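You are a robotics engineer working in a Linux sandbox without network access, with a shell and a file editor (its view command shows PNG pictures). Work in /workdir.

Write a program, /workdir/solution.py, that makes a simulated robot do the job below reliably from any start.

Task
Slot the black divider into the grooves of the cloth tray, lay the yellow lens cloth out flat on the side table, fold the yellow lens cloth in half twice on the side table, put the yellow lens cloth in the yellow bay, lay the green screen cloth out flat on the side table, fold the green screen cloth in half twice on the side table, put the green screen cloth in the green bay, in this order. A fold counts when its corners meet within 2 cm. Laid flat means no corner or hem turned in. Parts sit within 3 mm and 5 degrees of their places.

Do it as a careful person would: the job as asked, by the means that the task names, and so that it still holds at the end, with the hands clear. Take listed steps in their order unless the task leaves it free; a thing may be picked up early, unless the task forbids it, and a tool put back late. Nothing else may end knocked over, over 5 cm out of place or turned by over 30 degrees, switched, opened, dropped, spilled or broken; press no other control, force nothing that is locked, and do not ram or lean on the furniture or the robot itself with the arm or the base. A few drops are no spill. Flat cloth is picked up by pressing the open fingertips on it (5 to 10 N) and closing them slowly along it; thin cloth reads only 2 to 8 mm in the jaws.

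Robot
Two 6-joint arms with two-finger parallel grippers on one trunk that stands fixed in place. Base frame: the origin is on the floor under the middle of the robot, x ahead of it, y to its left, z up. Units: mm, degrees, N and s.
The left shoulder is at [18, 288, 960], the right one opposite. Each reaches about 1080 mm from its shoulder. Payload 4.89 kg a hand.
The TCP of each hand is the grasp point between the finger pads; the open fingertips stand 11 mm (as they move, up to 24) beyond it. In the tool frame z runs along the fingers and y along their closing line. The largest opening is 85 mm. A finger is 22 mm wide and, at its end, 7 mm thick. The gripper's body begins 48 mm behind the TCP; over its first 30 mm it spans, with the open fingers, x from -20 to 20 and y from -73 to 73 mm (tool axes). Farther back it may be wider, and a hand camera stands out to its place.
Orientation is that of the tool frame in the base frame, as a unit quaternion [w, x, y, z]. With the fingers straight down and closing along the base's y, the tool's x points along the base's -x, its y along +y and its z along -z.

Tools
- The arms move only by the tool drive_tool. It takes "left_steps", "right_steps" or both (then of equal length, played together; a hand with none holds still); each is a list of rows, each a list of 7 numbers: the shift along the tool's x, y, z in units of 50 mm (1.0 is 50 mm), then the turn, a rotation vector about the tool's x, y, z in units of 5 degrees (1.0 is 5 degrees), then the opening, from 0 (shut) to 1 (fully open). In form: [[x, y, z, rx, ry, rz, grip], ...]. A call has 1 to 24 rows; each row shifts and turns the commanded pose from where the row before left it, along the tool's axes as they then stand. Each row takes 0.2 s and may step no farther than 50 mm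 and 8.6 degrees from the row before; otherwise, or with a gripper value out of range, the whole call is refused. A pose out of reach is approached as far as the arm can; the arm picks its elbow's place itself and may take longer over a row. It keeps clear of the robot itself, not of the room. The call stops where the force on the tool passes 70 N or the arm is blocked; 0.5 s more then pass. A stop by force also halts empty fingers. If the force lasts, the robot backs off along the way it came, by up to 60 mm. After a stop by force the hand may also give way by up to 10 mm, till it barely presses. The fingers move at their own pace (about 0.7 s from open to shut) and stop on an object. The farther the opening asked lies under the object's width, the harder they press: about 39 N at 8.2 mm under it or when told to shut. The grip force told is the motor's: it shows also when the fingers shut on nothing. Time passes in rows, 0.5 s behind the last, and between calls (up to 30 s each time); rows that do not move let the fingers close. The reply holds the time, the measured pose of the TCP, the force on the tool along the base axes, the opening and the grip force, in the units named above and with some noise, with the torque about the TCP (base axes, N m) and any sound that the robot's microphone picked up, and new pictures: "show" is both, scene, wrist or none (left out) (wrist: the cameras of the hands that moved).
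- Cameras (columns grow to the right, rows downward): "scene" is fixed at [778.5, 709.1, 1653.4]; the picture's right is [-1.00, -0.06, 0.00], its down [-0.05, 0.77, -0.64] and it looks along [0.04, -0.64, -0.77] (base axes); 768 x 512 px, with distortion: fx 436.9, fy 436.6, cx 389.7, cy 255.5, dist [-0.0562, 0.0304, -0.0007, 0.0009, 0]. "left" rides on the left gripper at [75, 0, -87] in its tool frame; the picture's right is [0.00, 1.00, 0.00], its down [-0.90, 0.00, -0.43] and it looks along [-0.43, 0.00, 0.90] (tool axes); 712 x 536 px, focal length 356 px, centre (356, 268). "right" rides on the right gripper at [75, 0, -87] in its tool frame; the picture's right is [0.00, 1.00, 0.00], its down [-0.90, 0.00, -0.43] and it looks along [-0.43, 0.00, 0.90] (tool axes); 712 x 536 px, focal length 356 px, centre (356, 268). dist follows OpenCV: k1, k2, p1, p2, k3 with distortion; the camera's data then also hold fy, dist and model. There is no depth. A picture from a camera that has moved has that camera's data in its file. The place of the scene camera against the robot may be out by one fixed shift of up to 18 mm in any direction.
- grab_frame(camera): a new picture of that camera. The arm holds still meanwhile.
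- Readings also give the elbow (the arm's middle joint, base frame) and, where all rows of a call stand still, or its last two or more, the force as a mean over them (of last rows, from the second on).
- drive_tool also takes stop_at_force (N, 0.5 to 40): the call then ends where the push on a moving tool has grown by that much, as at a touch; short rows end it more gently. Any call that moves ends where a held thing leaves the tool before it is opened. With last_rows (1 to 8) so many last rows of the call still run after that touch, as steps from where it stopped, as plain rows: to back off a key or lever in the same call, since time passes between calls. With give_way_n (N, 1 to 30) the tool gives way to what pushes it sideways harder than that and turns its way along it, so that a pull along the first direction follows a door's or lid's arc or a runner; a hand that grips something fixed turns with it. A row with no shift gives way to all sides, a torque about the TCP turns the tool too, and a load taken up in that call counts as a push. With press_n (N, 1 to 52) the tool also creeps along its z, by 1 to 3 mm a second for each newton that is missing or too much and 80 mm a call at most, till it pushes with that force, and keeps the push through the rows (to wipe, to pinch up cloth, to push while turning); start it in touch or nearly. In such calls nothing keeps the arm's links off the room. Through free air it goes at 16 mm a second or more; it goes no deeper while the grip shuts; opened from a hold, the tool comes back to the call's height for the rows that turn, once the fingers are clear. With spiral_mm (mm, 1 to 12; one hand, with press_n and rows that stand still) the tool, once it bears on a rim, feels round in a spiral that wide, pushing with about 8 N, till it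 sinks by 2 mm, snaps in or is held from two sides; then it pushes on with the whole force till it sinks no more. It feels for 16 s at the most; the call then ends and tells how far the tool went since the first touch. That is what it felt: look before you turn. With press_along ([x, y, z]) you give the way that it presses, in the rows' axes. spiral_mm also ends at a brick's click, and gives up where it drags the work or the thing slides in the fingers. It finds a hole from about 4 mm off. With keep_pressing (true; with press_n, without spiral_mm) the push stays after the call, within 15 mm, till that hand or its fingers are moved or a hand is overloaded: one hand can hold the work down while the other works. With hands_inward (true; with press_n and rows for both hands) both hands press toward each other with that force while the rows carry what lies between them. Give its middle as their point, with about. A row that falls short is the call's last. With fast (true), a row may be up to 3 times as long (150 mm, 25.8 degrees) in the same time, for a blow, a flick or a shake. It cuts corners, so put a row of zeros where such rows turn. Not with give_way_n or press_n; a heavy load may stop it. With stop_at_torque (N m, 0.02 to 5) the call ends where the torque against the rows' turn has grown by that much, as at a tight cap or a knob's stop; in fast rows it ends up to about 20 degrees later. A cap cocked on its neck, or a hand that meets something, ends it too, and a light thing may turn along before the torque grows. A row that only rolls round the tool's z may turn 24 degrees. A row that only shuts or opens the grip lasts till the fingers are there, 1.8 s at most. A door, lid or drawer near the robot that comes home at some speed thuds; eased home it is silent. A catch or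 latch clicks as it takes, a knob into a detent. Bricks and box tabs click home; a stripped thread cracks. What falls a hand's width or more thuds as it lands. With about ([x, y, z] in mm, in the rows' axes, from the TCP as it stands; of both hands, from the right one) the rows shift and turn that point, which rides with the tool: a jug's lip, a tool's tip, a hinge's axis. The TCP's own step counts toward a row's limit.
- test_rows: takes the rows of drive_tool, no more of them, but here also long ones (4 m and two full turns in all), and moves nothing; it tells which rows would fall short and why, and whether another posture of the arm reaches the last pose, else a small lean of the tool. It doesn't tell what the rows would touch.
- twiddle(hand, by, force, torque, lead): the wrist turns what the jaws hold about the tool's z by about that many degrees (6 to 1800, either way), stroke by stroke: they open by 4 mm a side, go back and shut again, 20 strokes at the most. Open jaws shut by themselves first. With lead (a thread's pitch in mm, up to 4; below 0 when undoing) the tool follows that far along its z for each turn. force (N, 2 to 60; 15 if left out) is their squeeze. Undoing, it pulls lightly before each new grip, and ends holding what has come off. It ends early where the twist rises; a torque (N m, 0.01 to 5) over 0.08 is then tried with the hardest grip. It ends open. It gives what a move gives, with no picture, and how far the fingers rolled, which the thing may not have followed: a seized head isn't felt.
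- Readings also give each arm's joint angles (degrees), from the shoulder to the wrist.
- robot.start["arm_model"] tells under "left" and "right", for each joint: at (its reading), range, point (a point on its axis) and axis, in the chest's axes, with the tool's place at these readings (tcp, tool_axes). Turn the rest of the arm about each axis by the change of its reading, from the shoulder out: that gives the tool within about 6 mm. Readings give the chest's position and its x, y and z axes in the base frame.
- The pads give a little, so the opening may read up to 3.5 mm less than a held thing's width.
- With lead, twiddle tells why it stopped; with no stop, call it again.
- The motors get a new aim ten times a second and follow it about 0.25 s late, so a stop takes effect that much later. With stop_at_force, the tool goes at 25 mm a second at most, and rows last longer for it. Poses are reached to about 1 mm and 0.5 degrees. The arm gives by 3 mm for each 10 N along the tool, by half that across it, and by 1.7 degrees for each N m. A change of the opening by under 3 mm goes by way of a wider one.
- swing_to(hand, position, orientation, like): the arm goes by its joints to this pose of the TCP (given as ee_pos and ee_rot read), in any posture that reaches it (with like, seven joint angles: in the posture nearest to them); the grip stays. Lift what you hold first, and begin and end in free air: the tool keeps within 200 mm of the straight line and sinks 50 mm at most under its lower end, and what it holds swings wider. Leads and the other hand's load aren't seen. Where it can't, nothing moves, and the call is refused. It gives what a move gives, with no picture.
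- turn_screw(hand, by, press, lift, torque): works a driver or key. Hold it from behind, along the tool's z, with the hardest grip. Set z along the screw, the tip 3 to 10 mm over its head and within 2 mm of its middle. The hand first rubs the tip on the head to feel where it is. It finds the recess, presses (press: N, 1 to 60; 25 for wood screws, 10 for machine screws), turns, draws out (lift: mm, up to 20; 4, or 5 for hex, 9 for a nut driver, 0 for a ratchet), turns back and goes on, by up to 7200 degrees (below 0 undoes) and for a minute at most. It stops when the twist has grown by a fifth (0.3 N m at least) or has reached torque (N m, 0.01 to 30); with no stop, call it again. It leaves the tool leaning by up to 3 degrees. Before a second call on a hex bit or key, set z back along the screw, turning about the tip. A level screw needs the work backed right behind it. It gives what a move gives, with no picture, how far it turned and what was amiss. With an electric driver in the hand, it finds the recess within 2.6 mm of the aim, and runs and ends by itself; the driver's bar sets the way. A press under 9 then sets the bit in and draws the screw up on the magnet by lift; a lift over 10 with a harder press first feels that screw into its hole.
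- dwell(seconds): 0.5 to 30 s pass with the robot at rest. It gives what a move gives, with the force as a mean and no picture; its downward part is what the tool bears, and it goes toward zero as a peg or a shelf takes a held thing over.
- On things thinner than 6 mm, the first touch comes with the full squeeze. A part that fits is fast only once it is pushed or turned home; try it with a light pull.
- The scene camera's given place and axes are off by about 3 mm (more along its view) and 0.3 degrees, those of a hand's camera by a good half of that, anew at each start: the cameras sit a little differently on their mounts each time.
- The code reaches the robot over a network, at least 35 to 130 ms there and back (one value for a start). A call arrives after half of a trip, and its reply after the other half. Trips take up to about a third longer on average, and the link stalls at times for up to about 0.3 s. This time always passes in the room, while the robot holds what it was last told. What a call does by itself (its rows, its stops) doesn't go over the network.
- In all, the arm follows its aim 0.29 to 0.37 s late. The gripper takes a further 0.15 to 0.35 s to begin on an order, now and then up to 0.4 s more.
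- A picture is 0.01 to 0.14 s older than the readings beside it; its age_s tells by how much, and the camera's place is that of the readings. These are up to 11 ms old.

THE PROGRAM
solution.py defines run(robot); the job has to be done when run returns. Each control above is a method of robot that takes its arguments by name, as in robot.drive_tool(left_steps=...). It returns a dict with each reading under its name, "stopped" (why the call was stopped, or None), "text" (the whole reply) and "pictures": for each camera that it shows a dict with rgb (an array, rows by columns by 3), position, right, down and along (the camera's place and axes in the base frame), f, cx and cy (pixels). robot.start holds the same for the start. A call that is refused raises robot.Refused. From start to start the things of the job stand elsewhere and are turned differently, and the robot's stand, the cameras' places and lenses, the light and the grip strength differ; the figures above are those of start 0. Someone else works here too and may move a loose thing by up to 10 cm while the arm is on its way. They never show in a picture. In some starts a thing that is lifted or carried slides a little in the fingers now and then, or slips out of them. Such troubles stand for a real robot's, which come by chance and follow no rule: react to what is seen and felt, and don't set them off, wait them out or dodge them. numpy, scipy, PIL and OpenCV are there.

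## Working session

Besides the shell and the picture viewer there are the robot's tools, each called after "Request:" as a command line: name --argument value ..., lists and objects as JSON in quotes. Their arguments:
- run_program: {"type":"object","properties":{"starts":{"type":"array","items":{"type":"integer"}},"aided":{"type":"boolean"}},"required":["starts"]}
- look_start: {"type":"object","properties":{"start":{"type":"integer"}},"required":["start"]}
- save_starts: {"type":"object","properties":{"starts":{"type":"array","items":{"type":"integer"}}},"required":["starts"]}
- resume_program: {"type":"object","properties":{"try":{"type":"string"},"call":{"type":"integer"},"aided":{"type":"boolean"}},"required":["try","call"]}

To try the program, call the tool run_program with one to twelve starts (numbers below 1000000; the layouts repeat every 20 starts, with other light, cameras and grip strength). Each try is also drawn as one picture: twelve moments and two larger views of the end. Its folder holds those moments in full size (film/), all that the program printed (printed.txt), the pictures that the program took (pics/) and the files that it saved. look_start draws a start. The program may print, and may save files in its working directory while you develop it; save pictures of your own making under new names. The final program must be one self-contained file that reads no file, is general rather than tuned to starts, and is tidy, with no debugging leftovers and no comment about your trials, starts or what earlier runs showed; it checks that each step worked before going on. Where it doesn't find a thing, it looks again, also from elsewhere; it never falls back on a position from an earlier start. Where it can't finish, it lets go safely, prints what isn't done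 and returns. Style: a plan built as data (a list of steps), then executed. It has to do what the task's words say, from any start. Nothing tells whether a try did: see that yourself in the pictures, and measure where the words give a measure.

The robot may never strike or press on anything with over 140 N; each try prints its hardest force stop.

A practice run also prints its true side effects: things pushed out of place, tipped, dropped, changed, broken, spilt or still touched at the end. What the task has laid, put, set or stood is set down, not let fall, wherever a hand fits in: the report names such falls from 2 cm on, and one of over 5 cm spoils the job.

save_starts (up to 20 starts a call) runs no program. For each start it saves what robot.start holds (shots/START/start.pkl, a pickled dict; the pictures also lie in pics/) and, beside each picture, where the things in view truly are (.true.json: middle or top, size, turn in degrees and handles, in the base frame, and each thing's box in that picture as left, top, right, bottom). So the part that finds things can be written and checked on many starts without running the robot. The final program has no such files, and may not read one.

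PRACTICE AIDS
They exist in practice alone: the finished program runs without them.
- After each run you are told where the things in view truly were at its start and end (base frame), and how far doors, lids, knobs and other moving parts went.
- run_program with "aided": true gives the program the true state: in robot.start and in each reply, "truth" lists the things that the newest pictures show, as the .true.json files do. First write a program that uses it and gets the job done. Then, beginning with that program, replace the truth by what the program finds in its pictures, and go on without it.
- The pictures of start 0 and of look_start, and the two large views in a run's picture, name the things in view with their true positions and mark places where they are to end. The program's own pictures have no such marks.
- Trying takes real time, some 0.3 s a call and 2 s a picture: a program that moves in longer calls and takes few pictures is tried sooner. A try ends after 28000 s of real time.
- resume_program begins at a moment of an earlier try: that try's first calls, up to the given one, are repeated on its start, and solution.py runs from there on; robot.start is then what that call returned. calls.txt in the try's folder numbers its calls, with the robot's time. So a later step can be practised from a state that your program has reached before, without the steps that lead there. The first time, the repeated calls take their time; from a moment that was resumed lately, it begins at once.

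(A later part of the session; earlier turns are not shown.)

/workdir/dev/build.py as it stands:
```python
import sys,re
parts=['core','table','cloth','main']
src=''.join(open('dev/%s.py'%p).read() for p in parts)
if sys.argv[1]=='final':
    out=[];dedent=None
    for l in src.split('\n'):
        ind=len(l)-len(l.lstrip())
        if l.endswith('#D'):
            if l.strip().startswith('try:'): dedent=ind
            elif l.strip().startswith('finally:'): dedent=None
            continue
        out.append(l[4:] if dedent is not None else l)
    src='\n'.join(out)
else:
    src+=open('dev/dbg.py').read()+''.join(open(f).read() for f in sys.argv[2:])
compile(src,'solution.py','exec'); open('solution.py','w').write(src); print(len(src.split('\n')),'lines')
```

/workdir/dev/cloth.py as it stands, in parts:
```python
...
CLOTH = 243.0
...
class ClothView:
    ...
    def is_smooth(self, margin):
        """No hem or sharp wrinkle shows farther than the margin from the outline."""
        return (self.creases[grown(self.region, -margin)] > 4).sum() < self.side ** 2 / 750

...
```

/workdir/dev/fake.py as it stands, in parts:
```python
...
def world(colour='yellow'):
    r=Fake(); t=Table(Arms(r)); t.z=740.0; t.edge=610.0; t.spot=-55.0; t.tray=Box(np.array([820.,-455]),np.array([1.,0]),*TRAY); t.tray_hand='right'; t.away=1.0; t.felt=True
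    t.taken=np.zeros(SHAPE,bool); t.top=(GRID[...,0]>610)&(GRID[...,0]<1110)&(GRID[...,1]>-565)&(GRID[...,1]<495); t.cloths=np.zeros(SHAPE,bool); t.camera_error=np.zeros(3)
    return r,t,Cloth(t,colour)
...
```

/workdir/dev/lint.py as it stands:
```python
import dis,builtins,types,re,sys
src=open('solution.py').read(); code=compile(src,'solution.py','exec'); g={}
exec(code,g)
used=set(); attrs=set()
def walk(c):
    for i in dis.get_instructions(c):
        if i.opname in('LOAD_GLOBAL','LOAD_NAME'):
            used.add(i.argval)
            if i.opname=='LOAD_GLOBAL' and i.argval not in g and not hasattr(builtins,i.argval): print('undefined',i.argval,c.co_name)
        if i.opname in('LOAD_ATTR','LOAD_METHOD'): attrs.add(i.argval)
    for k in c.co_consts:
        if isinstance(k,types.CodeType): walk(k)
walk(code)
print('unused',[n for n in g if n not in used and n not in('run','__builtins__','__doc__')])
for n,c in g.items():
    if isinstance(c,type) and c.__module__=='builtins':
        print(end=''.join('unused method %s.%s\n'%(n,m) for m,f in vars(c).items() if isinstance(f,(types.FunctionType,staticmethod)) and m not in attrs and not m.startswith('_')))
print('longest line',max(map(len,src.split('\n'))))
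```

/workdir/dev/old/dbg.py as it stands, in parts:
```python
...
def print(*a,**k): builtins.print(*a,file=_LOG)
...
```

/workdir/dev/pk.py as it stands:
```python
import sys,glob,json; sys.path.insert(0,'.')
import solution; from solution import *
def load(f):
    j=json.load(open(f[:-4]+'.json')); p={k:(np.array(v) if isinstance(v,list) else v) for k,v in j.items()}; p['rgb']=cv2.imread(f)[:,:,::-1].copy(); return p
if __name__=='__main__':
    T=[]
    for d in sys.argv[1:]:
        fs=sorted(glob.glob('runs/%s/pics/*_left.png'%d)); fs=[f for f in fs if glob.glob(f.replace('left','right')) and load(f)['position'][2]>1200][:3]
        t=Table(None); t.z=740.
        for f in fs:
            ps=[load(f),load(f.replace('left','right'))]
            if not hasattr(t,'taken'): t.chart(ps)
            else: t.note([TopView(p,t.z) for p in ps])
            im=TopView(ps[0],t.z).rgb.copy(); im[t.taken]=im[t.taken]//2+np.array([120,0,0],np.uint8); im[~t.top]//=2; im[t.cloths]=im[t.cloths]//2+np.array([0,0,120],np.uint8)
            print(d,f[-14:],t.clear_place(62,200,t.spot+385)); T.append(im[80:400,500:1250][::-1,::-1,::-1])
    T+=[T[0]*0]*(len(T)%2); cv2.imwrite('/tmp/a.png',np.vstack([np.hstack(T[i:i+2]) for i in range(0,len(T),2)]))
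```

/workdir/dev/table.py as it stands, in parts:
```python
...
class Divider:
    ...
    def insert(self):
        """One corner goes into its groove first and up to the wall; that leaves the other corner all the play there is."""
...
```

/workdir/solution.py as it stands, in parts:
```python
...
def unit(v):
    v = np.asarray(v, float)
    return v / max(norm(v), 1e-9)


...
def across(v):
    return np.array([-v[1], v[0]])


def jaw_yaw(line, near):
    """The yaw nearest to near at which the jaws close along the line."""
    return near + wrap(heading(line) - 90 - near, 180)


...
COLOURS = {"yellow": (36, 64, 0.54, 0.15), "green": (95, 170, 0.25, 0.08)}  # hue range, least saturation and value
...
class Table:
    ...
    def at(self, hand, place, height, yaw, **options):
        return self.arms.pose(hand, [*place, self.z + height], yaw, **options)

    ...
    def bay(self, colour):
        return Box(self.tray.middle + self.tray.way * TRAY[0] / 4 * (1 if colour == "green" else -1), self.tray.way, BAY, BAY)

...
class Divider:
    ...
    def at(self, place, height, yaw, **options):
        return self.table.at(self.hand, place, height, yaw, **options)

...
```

View /tmp/q0.png

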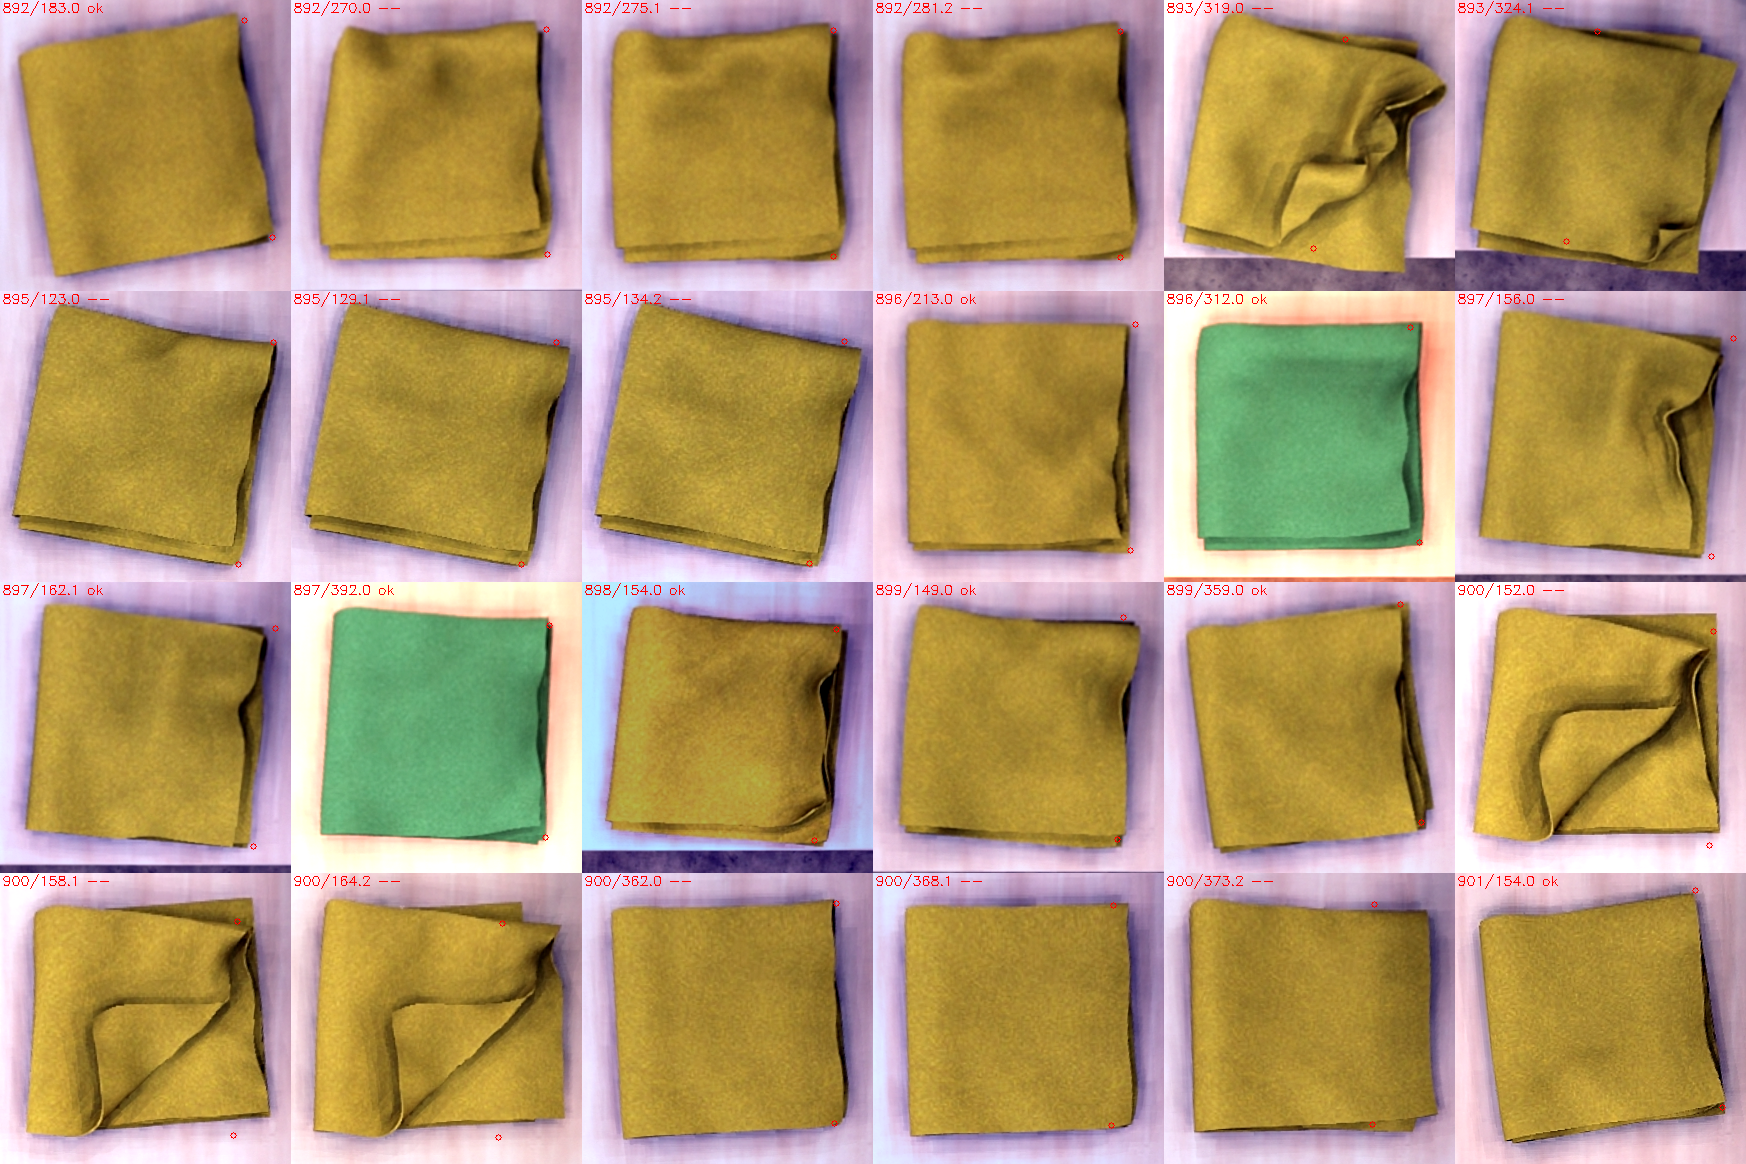

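View /tmp/q1.png

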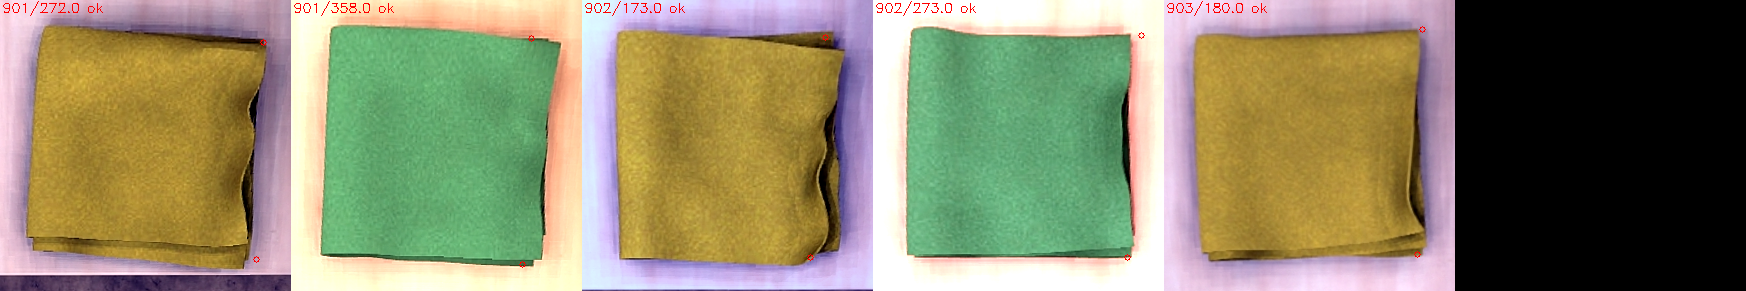

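View /tmp/b0.png

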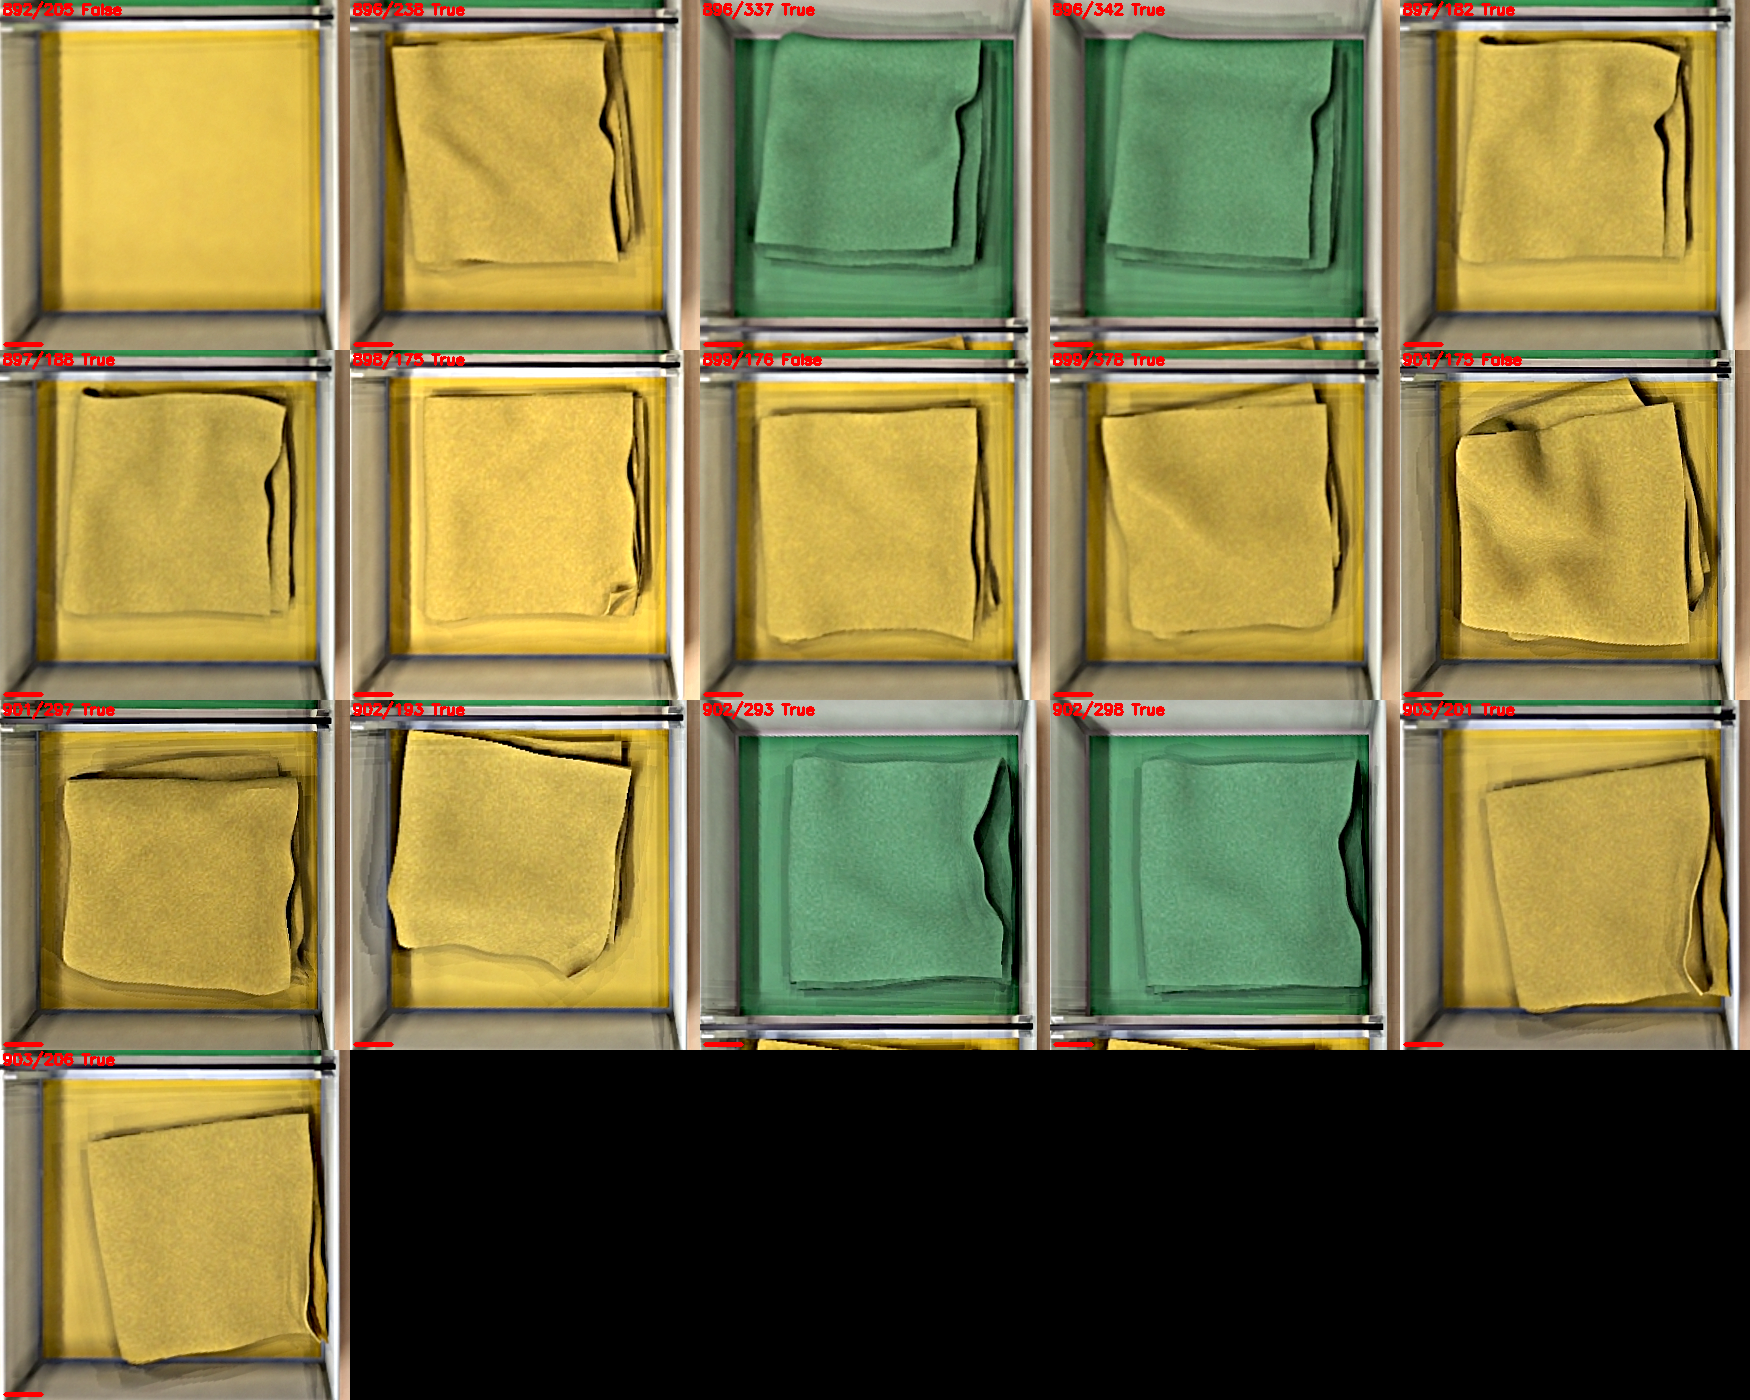

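```bash
cd /workdir; python - <<'E'
import sys,glob; sys.path.insert(0,'dev')
from pk import *
T=[]
num=lambda f:int(f.split('/')[-1].split('_')[0])
def cut(f,label):
    p=load(f); o=np.array([738,-460,750.])-p['position']; d=o@p['along']; u=int(p['f']*(o@p['right'])/d+p['cx']); v=int(p['f']*(o@p['down'])/d+p['cy']); r=int(105*p['f']/d)
    im=cv2.resize(p['rgb'][max(v-r,0):v+r,max(u-r,0):u+r],(500,500),interpolation=cv2.INTER_CUBIC).astype(np.float32)
    im=np.clip(im+1.3*(im-cv2.GaussianBlur(im,(0,0),14)),0,255).astype(np.uint8)[:,:,::-1].copy(); cv2.putText(im,label,(2,14),0,.5,(0,0,255),2); return im
A=[];B=[]
for s,n in ((899,378),(901,297),(902,193)):
    A.append(cut('runs/034_start%d/pics/%03d_right.png'%(s,n),str(s)))
    fs=[f for f in glob.glob('runs/034_start%d/pics/*_right.png'%s) if num(f)>n and load(f)['position'][0]<700]
    B.append(cut(min(fs,key=lambda f:load(f)['position'][1]),str(s)))
cv2.imwrite('/tmp/z.png',np.vstack([np.hstack(A),np.hstack(B)]))
E
```

```text
(no output)
```

View /tmp/z.png

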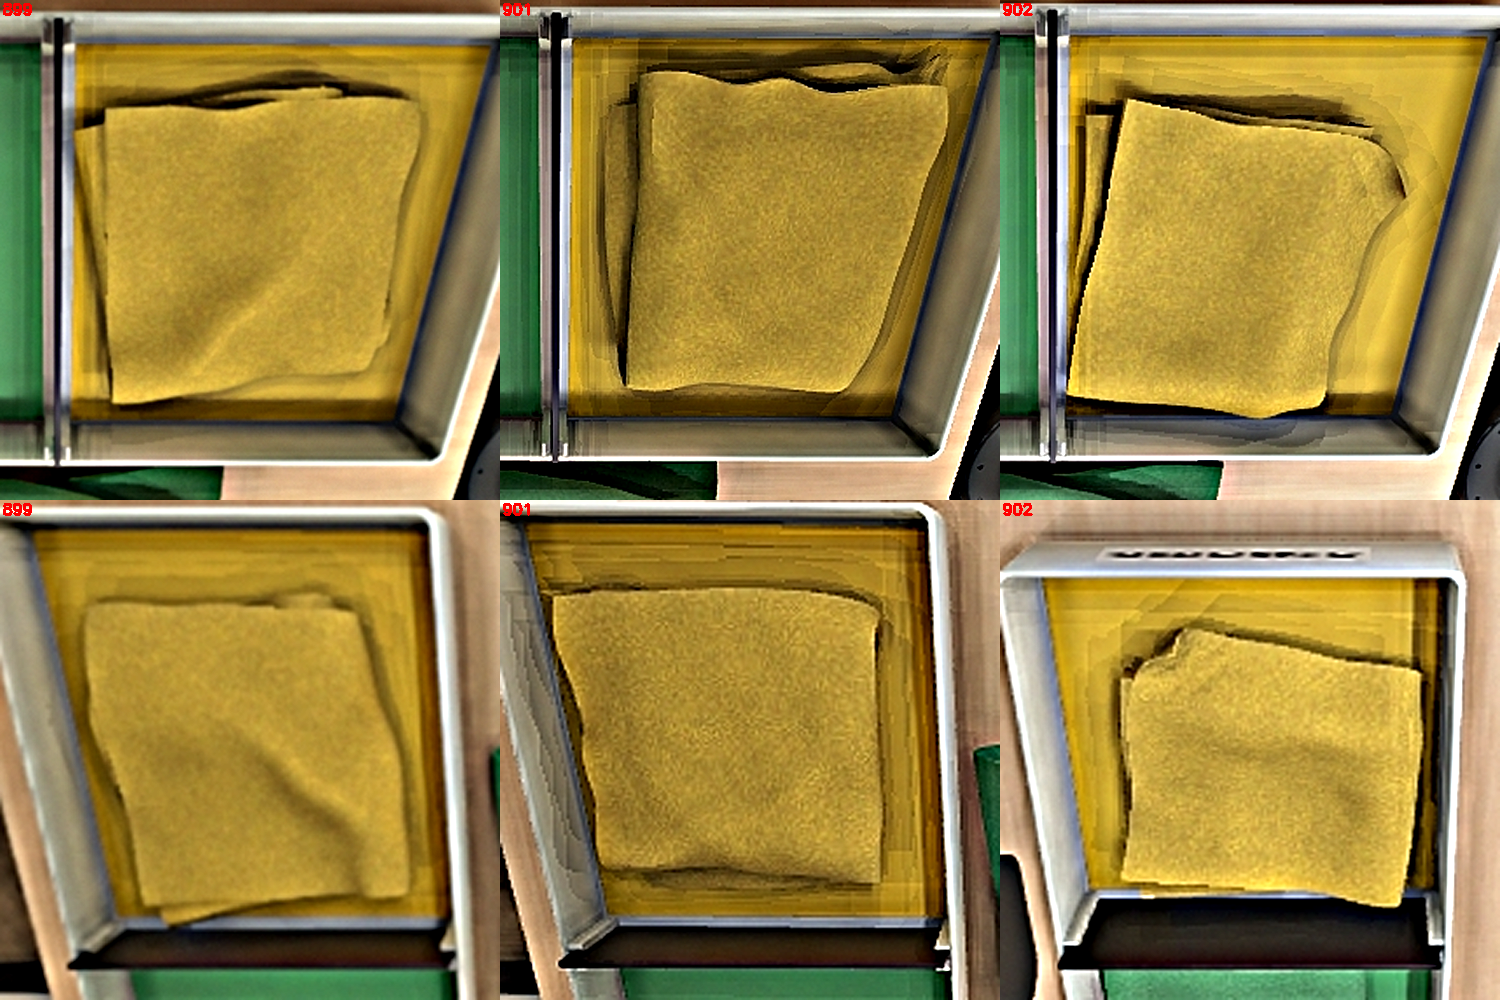

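```bash
cd /workdir; cat > /tmp/l.py <<'E'
exec(open('/workdir/dev/fake.py').read())
for col in COLOURS:
    r,t,c=world(col); bay=t.bay(col); ahead=np.array([1.,0]); way=-unit(ahead+across(ahead)); m=bay.middle+6*ahead
    for a,h in ((-148,190),(-108,100),(-41,66),(33,16),(44,21),(70,21),(70,120)):
        p,ax=t.at('right',m+a*way,h,jaw_yaw(way,135),lean=-(12 if col=='yellow' else 0)*way); z=ax[:,2]
        print(col,a,h,(m+a*way).round(),'lean xy',np.degrees(np.arcsin(z[:2])).round(),'trail',round(np.degrees(np.arcsin(-z[:2]@way))),'side',round(np.degrees(np.arcsin(z[:2]@across(way)))))
E
python /tmp/l.py; grep -n "trailing\|over(-1\|over(4\|over(3" dev/old/cloth_*.py dev/cloth_010.py runs/02[4-9]*/solution.py runs/030_start856/solution.py | awk -F: '{k=$3 $4 $5; if(!(k in s)){s[k]=1; print $1": "k}}' | cut -c1-220
```

```text
yellow -148 190 [ 846. -350.] lean xy [8. 8.] trail 12 side 0
yellow -108 100 [ 817. -379.] lean xy [8. 8.] trail 12 side 0
yellow -41 66 [ 770. -426.] lean xy [8. 8.] trail 12 side 0
yellow 33 16 [ 718. -478.] lean xy [8. 8.] trail 12 side 0
yellow 44 21 [ 710. -486.] lean xy [8. 8.] trail 12 side 0
yellow 70 21 [ 692. -504.] lean xy [8. 8.] trail 12 side 0
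yellow 70 120 [ 692. -504.] lean xy [8. 8.] trail 12 side 0
green -148 190 [1016. -350.] lean xy [17.  1.] trail 13 side 11
green -108 100 [ 987. -379.] lean xy [7. 0.] trail 5 side 5
green -41 66 [ 940. -426.] lean xy [0. 0.] trail 0 side 0
green 33 16 [ 888. -478.] lean xy [0. 0.] trail 0 side 0
green 44 21 [ 880. -486.] lean xy [0. 0.] trail 0 side 0
green 70 21 [ 862. -504.] lean xy [0. 0.] trail 0 side 0
green 70 120 [ 862. -504.] lean xy [0. 0.] trail 0 side 0
dev/old/cloth_017.py:         arms.move(over(-130, 175), over(20, 175), step=35, holding=[hand], rest=2)
dev/old/cloth_017.py:         reply = arms.move(over(52, 112), over(34, 70), over(13, 36), over(0, FLOOR + 9), step=12, holding=[hand], stop_at_force=5)
dev/old/cloth_017.py:         arms.move(over(-12, 24), over(-24, 60), over(-30, 110), step=12)
dev/old/cloth_026.py:         trailing = 12 if self.colour == "yellow" else 0
dev/old/cloth_026.py:             return {hand self.at(hand, middle + along * way, height, jaw_yaw(way, 135), lean=-trailing * way)}
dev/old/cloth_026.py:         arms.move(over(-140, 190), step=30, rest=1, holding=[hand])
dev/old/cloth_026.py:         arms.move(over(-100, 100), over(-33, 66), over(42, FLOOR + 12), step=12, holding=[hand])
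dev/old/cloth_029.py:         arms.move(over(-148, 190), step=30, rest=1, holding=[hand])
dev/old/cloth_029.py:         arms.move(over(-108, 100), over(-41, 66), over(33, FLOOR + 12), step=12, holding=[hand])
dev/old/cloth_029.py:         arms.move(over(44, FLOOR + 17), over(70, FLOOR + 17), over(70, 120), step=12)
```

```bash
cd /workdir; ls runs | tail -3; tail -5 solution.py; grep -n "trailing\|least, most\|CLOTH + 42" solution.py dev/cloth.py; for r in $(ls -d runs/01[89]_* runs/02[0-6]_* | awk -F_ '!s[$1]++'); do echo $r $(grep -h "trailing =\|TRAIL\|LEAN" $r/solution.py | head -3); done
```

```text
034_start901
034_start902
034_start903
    job, tidying = plan(table)
    left = carry_out(job, table, TIME_LIMIT)
    if table.felt:
        left += [rest for step in tidying for rest in carry_out([step], table, np.inf)]
    print("Not done: " + "; ".join(step.what for step in left) if left else "All steps are done and checked.")
solution.py:969:        least, most = (-9, -14) * 2, (6, 13) * 2 if times == 1 else (6.5, 3, 10, 2.5)
solution.py:1406:        trailing = 12 if self.colour == "yellow" else 0
solution.py:1409:            return {hand: self.at(hand, middle + along * way, height, jaw_yaw(way, 135), lean=-trailing * way)}
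solution.py:1455:        sized = CLOTH / 2 - 14 < box.width and box.length < CLOTH / 2 + 35 and box.length + box.width < CLOTH + 42
dev/cloth.py:92:        least, most = (-9, -14) * 2, (6, 13) * 2 if times == 1 else (6.5, 3, 10, 2.5)
dev/cloth.py:550:        trailing = 12 if self.colour == "yellow" else 0
dev/cloth.py:553:            return {hand: self.at(hand, middle + along * way, height, jaw_yaw(way, 135), lean=-trailing * way)}
dev/cloth.py:602:        sized = CLOTH / 2 - 14 < box.width and box.length < CLOTH / 2 + 35 and box.length + box.width < CLOTH + 42
runs/018_start720
runs/019_start720
runs/020_start702
runs/021_start706
runs/022_start706
runs/023_start706
runs/024_start708
runs/025_start702
runs/026_start820 trailing = 12 if self.colour == "yellow" else 0
```

```bash
cd /workdir && ls dev && sed -n 80,110p dev/cloth.py && sed -n 520,625p dev/cloth.py && cat dev/cut.py
```

```text
acc.py
an17.py
an17b.py
b33.py
bay.py
bd.py
build.py
cloth.py
cloth_010.py
core.py
corners.py
cut.py
dbg.py
exp1.py
exp2.py
exp3.py
exp4.py
exp5.py
exp6.py
f1.py
f1s.py
f2.py
f3.py
fake.py
fl.py
g.png
g2.png
g2.py
grid.py
halves.py
hd.py
lib0.py
lint.py
m0.png
m12.png
m18.png
m6.png
main.py
mid.py
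mont.py
old
pic.py
picks.py
pk.py
pk2.py
q33.py
qd.py
qd2.py
seq.py
seq2.py
sl.py
slide.py
stats.py
stows.py
sum.py
t1.py
t2.py
t3.py
t30.py
t31.py
t32.py
t33.py
t34.py
t4.py
table.py
tiles.py
ver.py
vis.py
x13.py
x14.py
x15.py
x16.py
x17.py
x18.py
x26.py
x27d.py
x30.py
x31d.py
x32.py

    def is_strip(self):
        """Roughly a half, its long sides along the table's edge."""
        return self.missing.max() < 25 and self.quad[3, 1] - self.quad[0, 1] > CLOTH - 35 and self.side > 0.6 * CLOTH

    def is_smooth(self, margin):
        """No hem or sharp wrinkle shows farther than the margin from the outline."""
        return (self.creases[grown(self.region, -margin)] > 4).sum() < self.side ** 2 / 750

    def is_folded(self, times):
        """Layers that do not meet widen the outline, or show a hem well inside it; the second crease takes up some length."""
        excess = self.lengths - [CLOTH / 2, CLOTH / times] * 2
        least, most = (-9, -14) * 2, (6, 13) * 2 if times == 1 else (6.5, 3, 10, 2.5)
        return bool(np.all((least < excess) & (excess < most))) and self.stray < 12 and self.is_smooth(20 if times == 1 else 28)


# ---------------------------------------------------------------- handling cloth

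OPENING, BITE, TILT = 46.0, 9.0, 3.0  # a pinch: the jaws' opening, how far one finger starts off the hem, and their tilt
PEEL = -1.5  # tilted the other way, a pinch takes only the upper layer
OVERHANG, SCOOP = 30.0, 58.0  # a packet is clamped where it juts over the table's edge, with the tool leaning so far


class Cloth:
    """The work on one cloth. Each check leaves the view that the next piece of work starts from."""

    def __init__(self, table, colour):
        self.table, self.arms, self.colour = table, table.arms, colour
        self.at = table.at
        self.dice = np.random.default_rng(0)
        self.dice = np.random.default_rng(abs(START))  #D
        raise Setback("the packet does not slide to the table's edge")

    def take_packet(self, corners, inward):
        """The lower finger rises along the table's side and gathers the drooping layers; the packet is lifted by its four corners."""
        arms, table, hand, yaw = self.arms, self.table, "right", jaw_yaw(inward, 135)
        lower = corners + inward * (table.edge - 12.5 - corners[0]) / inward[0] + (0, 8)
        place = lower + 33 * inward

        def scoop(back, height):
            return {hand: self.at(hand, place - back * inward, height, yaw, lean=SCOOP * inward)}
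        arms.move(scoop(90, 90), scoop(70, -7), gaps={hand: FULL_GAP})
        arms.move(scoop(0, -7), step=16)
        arms.move(scoop(0, 24), step=6)
        dshots(arms, "scoop", [hand])  #D
        arms.fingers({hand: [55.0, 25.0, 0.0]})
        dshots(arms, "clamp", [hand])  #D
        g0 = arms.gap(hand)  #D
        above = place + (45, 0)
        arms.move(scoop(-10, 60), {hand: self.at(hand, above, 210, yaw)}, step=20, holding=[hand])
        say("PINCH stow", [("r", g0, arms.gap(hand))])  #D
        picture = arms.pictures({"left": self.at("left", above + (0, 320), 230, -90)}, gaps={"left": FULL_GAP}, holding=[hand])[0]
        dpic("hang", picture)  #D
        if TopView(picture, table.z).colour(self.colour)[cell(patch(above - (0, 15), toward(0), 220, 130))].sum() > 150:
            raise Setback("not all layers are in the jaws")

    def lay_in_bay(self):
        """Draw the hanging packet in over one corner of the bay and along its diagonal; stroke it if its hems stand up."""
        arms, hand, bay = self.arms, "right", self.table.bay(self.colour)
        ahead = bay.way * np.sign(bay.way[0])
        way, middle = -unit(ahead + across(ahead)), bay.middle + 6 * ahead
        trailing = 12 if self.colour == "yellow" else 0

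        def over(along, height):
            return {hand: self.at(hand, middle + along * way, height, jaw_yaw(way, 135), lean=-trailing * way)}
        arms.move(over(-148, 190), step=30, rest=1, holding=[hand])
        arms.move(over(-108, 100), over(-41, 66), over(33, FLOOR + 12), step=12, holding=[hand])
        arms.fingers({hand: 22.0})
        arms.move(over(44, FLOOR + 17), over(70, FLOOR + 17), over(70, 120), step=12)
        packet = self.packet_in_bay()
        if packet and not packet.is_smooth(19):
            start = bay.middle + (32 + min((packet.middle - bay.middle) @ way, 0)) * way
            self.iron({hand: Grip(start, way, jaw_yaw(way, 135))}, 52.0, FLOOR + 4)

    def stow(self):
        table, view, self.view = self.table, self.view, None
        empty = TopView(table.sight_tray(), table.z + FLOOR)
        self.bare = self.bare or np.median(empty.grain()[table.bay(self.colour).holds(GRID, -20)])
        self.take_packet(*self.push_to_edge(view))
        self.lay_in_bay()

    def in_tray(self, picture):
        """Where the cloth shows inside the tray; on a floor of its own colour it shows by its weave."""
        table = self.table
        view, bay = TopView(picture, table.z + FLOOR + 6), table.bay(self.colour)
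        grain, bare = view.grain(), self.bare or 255
        weave = np.percentile(grain[bay.holds(GRID, -20)], 60)
        floor = bay.holds(GRID, 10) & (grain <= max(0.45 * bare + 0.55 * weave, 1.35 * bare))
        found = regions(grown(view.colour(self.colour) & view.seen & table.tray.holds(GRID) & ~floor, 2), 2500)
        found = found and regions(grown(found[0], -16), 200)
        return grown(found[0], 10) if found else None

    def find_in_tray(self):
        """A place to take the cloth by, well clear of the tray's walls."""
        table = self.table
        region = self.in_tray(table.over_tray())
        if region is None:
            raise Setback(f"the {self.colour} cloth is not in view")
        middle = GRID[region].mean(0)
        bay = min(map(table.bay, COLOURS), key=lambda bay: norm(bay.middle - middle))
        return bay.middle + unit(middle - bay.middle) * min(norm(middle - bay.middle), 25)

    def packet_in_bay(self):
        """The cloth, if it lies in its bay as a small square and nothing of it leans on a wall or on the divider."""
        table, bay = self.table, self.table.bay(self.colour)
        picture = table.over_tray()
        dbay(self, picture)  #D
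        floor, region = TopView(picture, table.z + FLOOR), self.in_tray(picture)
        if region is None or (floor.colour(self.colour) & floor.seen & bay.holds(GRID, 40) & ~bay.holds(GRID, 10)).sum() > 400:
            say("BAY none or over the rim")  #D
            return None
        box = Box.around(GRID[region])
        say("BAY %.0f %.0f fill %.2f" % (box.length, box.width, region.sum() / box.length / box.width))  #D
        sized = CLOTH / 2 - 14 < box.width and box.length < CLOTH / 2 + 35 and box.length + box.width < CLOTH + 42
        if sized and region.sum() > 0.73 * box.length * box.width and bay.holds(box.middle):
            return ClothView([TopView(picture, table.z + FLOOR + 6)], region)
        return None

    def is_stowed(self):
        packet = self.packet_in_bay()
        return bool(packet) and packet.is_smooth(26)


import time as _t
_T0 = _t.time(); _drive = Arms.drive; _arch = Cloth.arch
def _d(self, *a, **k):
    if _t.time() - _T0 > CUT: raise RuntimeError("cut off by the test's wall-clock limit")
    return _drive(self, *a, **k)
def _a(self, starts, *a):
    if len(starts) == 1: print("fold 2 gap", round(self.arms.gap("right"), 1), round(self.arms.now["clock"]))
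    return _arch(self, starts, *a)
Arms.drive, Cloth.arch = _d, _a
```

```bash
cd /workdir && cp dev/cloth.py dev/old/cloth_034.py && python - <<'E'
p='dev/cloth.py'; s=open(p).read()
a="""        least, most = (-9, -14) * 2, (6, 13) * 2 if times == 1 else (6.5, 3, 10, 2.5)
        return bool(np.all((least < excess) & (excess < most))) and self.stray < 12 and self.is_smooth(20 if times == 1 else 28)
"""
b="""        least, most = (-9, -14) * 2, (6, 13) * 2 if times == 1 else (6.5, 4, 10, 7)
        sized = np.all((least < excess) & (excess < most)) and (times == 1 or excess[1::2].sum() < 6)
        return bool(sized) and self.stray < 12 and self.is_smooth(20 if times == 1 else 28)
"""
assert a in s; s=s.replace(a,b)
a="box.length + box.width < CLOTH + 42"; assert a in s; s=s.replace(a,"box.length + box.width < CLOTH + 36")
a="""        trailing = 12 if self.colour == "yellow" else 0
"""; assert a in s; s=s.replace(a,"")
a="jaw_yaw(way, 135), lean=-trailing * way)}"; assert a in s; s=s.replace(a,"jaw_yaw(way, 135))}")
open(p,'w').write(s)
E
grep -n "def at" -A22 dev/table.py | head -50
python dev/build.py final; python dev/lint.py; cp solution.py dev/old/solution_035_clean.py; cat dev/cut.py >> solution.py; echo "CUT = 3650" >> solution.py; python -c "import solution"
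```

```text
19:    def at(self, hand, place, height, yaw, **options):
20-        return self.arms.pose(hand, [*place, self.z + height], yaw, **options)
21-
22-    def aside(self, hand, y=None):
23-        return self.at(hand, (self.edge + 10, (self.spot if y is None else y) + SIDE[hand] * 340), 260, 0)
24-
25-    def height(self, hand):
26-        return self.arms.tip(hand)[2] - self.z
27-
28-    def overviews(self):
29-        """Pairs of pictures of the whole table, each from another place."""
30-        for ahead, aside, higher in VANTAGES:
31-            poses = {h: self.arms.pose(h, [ahead, SIDE[h] * aside, self.arms.base[h][2] + 170 + higher], 0) for h in HANDS}
32-            yield self.arms.pictures(poses, gaps=dict.fromkeys(HANDS, FULL_GAP))
33-
34-    def survey(self):
35-        for pictures in self.overviews():
36-            self.z = self.level_of(pictures)
37-            if self.chart(pictures):
38-                self.feel_height()
39-                self.felt = self.chart(pictures)
40-                return
41-        raise Setback("the table with the tray is not in view")
--
274:    def at(self, place, height, yaw, **options):
275-        return self.table.at(self.hand, place, height, yaw, **options)
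276-
277-    def along(self, way):
278-        return jaw_yaw(across(way), self.table.away * 90)
279-
280-    def slot(self):
281-        if self.table.camera_error is None:
282-            self.table.measure_tray()
283-        self.take()
284-        self.insert()
285-
286-    def sightings(self):
287-        """Black things of about the divider's size, then dark lines, as seen from one place after another."""
288-        table = self.table
289-        for pictures in table.overviews():
290-            table.note([TopView(picture, table.z) for picture in pictures])
291-            faces = [r for picture in pictures for r in regions(TopView(picture, table.z + 20).black() & grown(table.top, -5), 500)]
292-            boxes = [Box.around(GRID[face]) for face in sorted(faces, key=lambda face: -face.sum())]
293-            boxes = [box for box in boxes if 90 < box.length < 210 and box.width < 65]
294-            boxes += [line for picture in pictures for line in dark_lines(table, picture, 20, 2 * LINE)]
295-            yield from [box for k, box in enumerate(boxes) if all(norm(box.middle - other.middle) > 25 for other in boxes[:k])][:3]
296-
1524 lines
unused []
longest line 141
```

```bash
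cd /workdir && sed -i 's/^CUT = 3650/CUT = 3850/' solution.py && tail -2 solution.py
```

```text
Arms.drive, Cloth.arch = _d, _a
CUT = 3850
```

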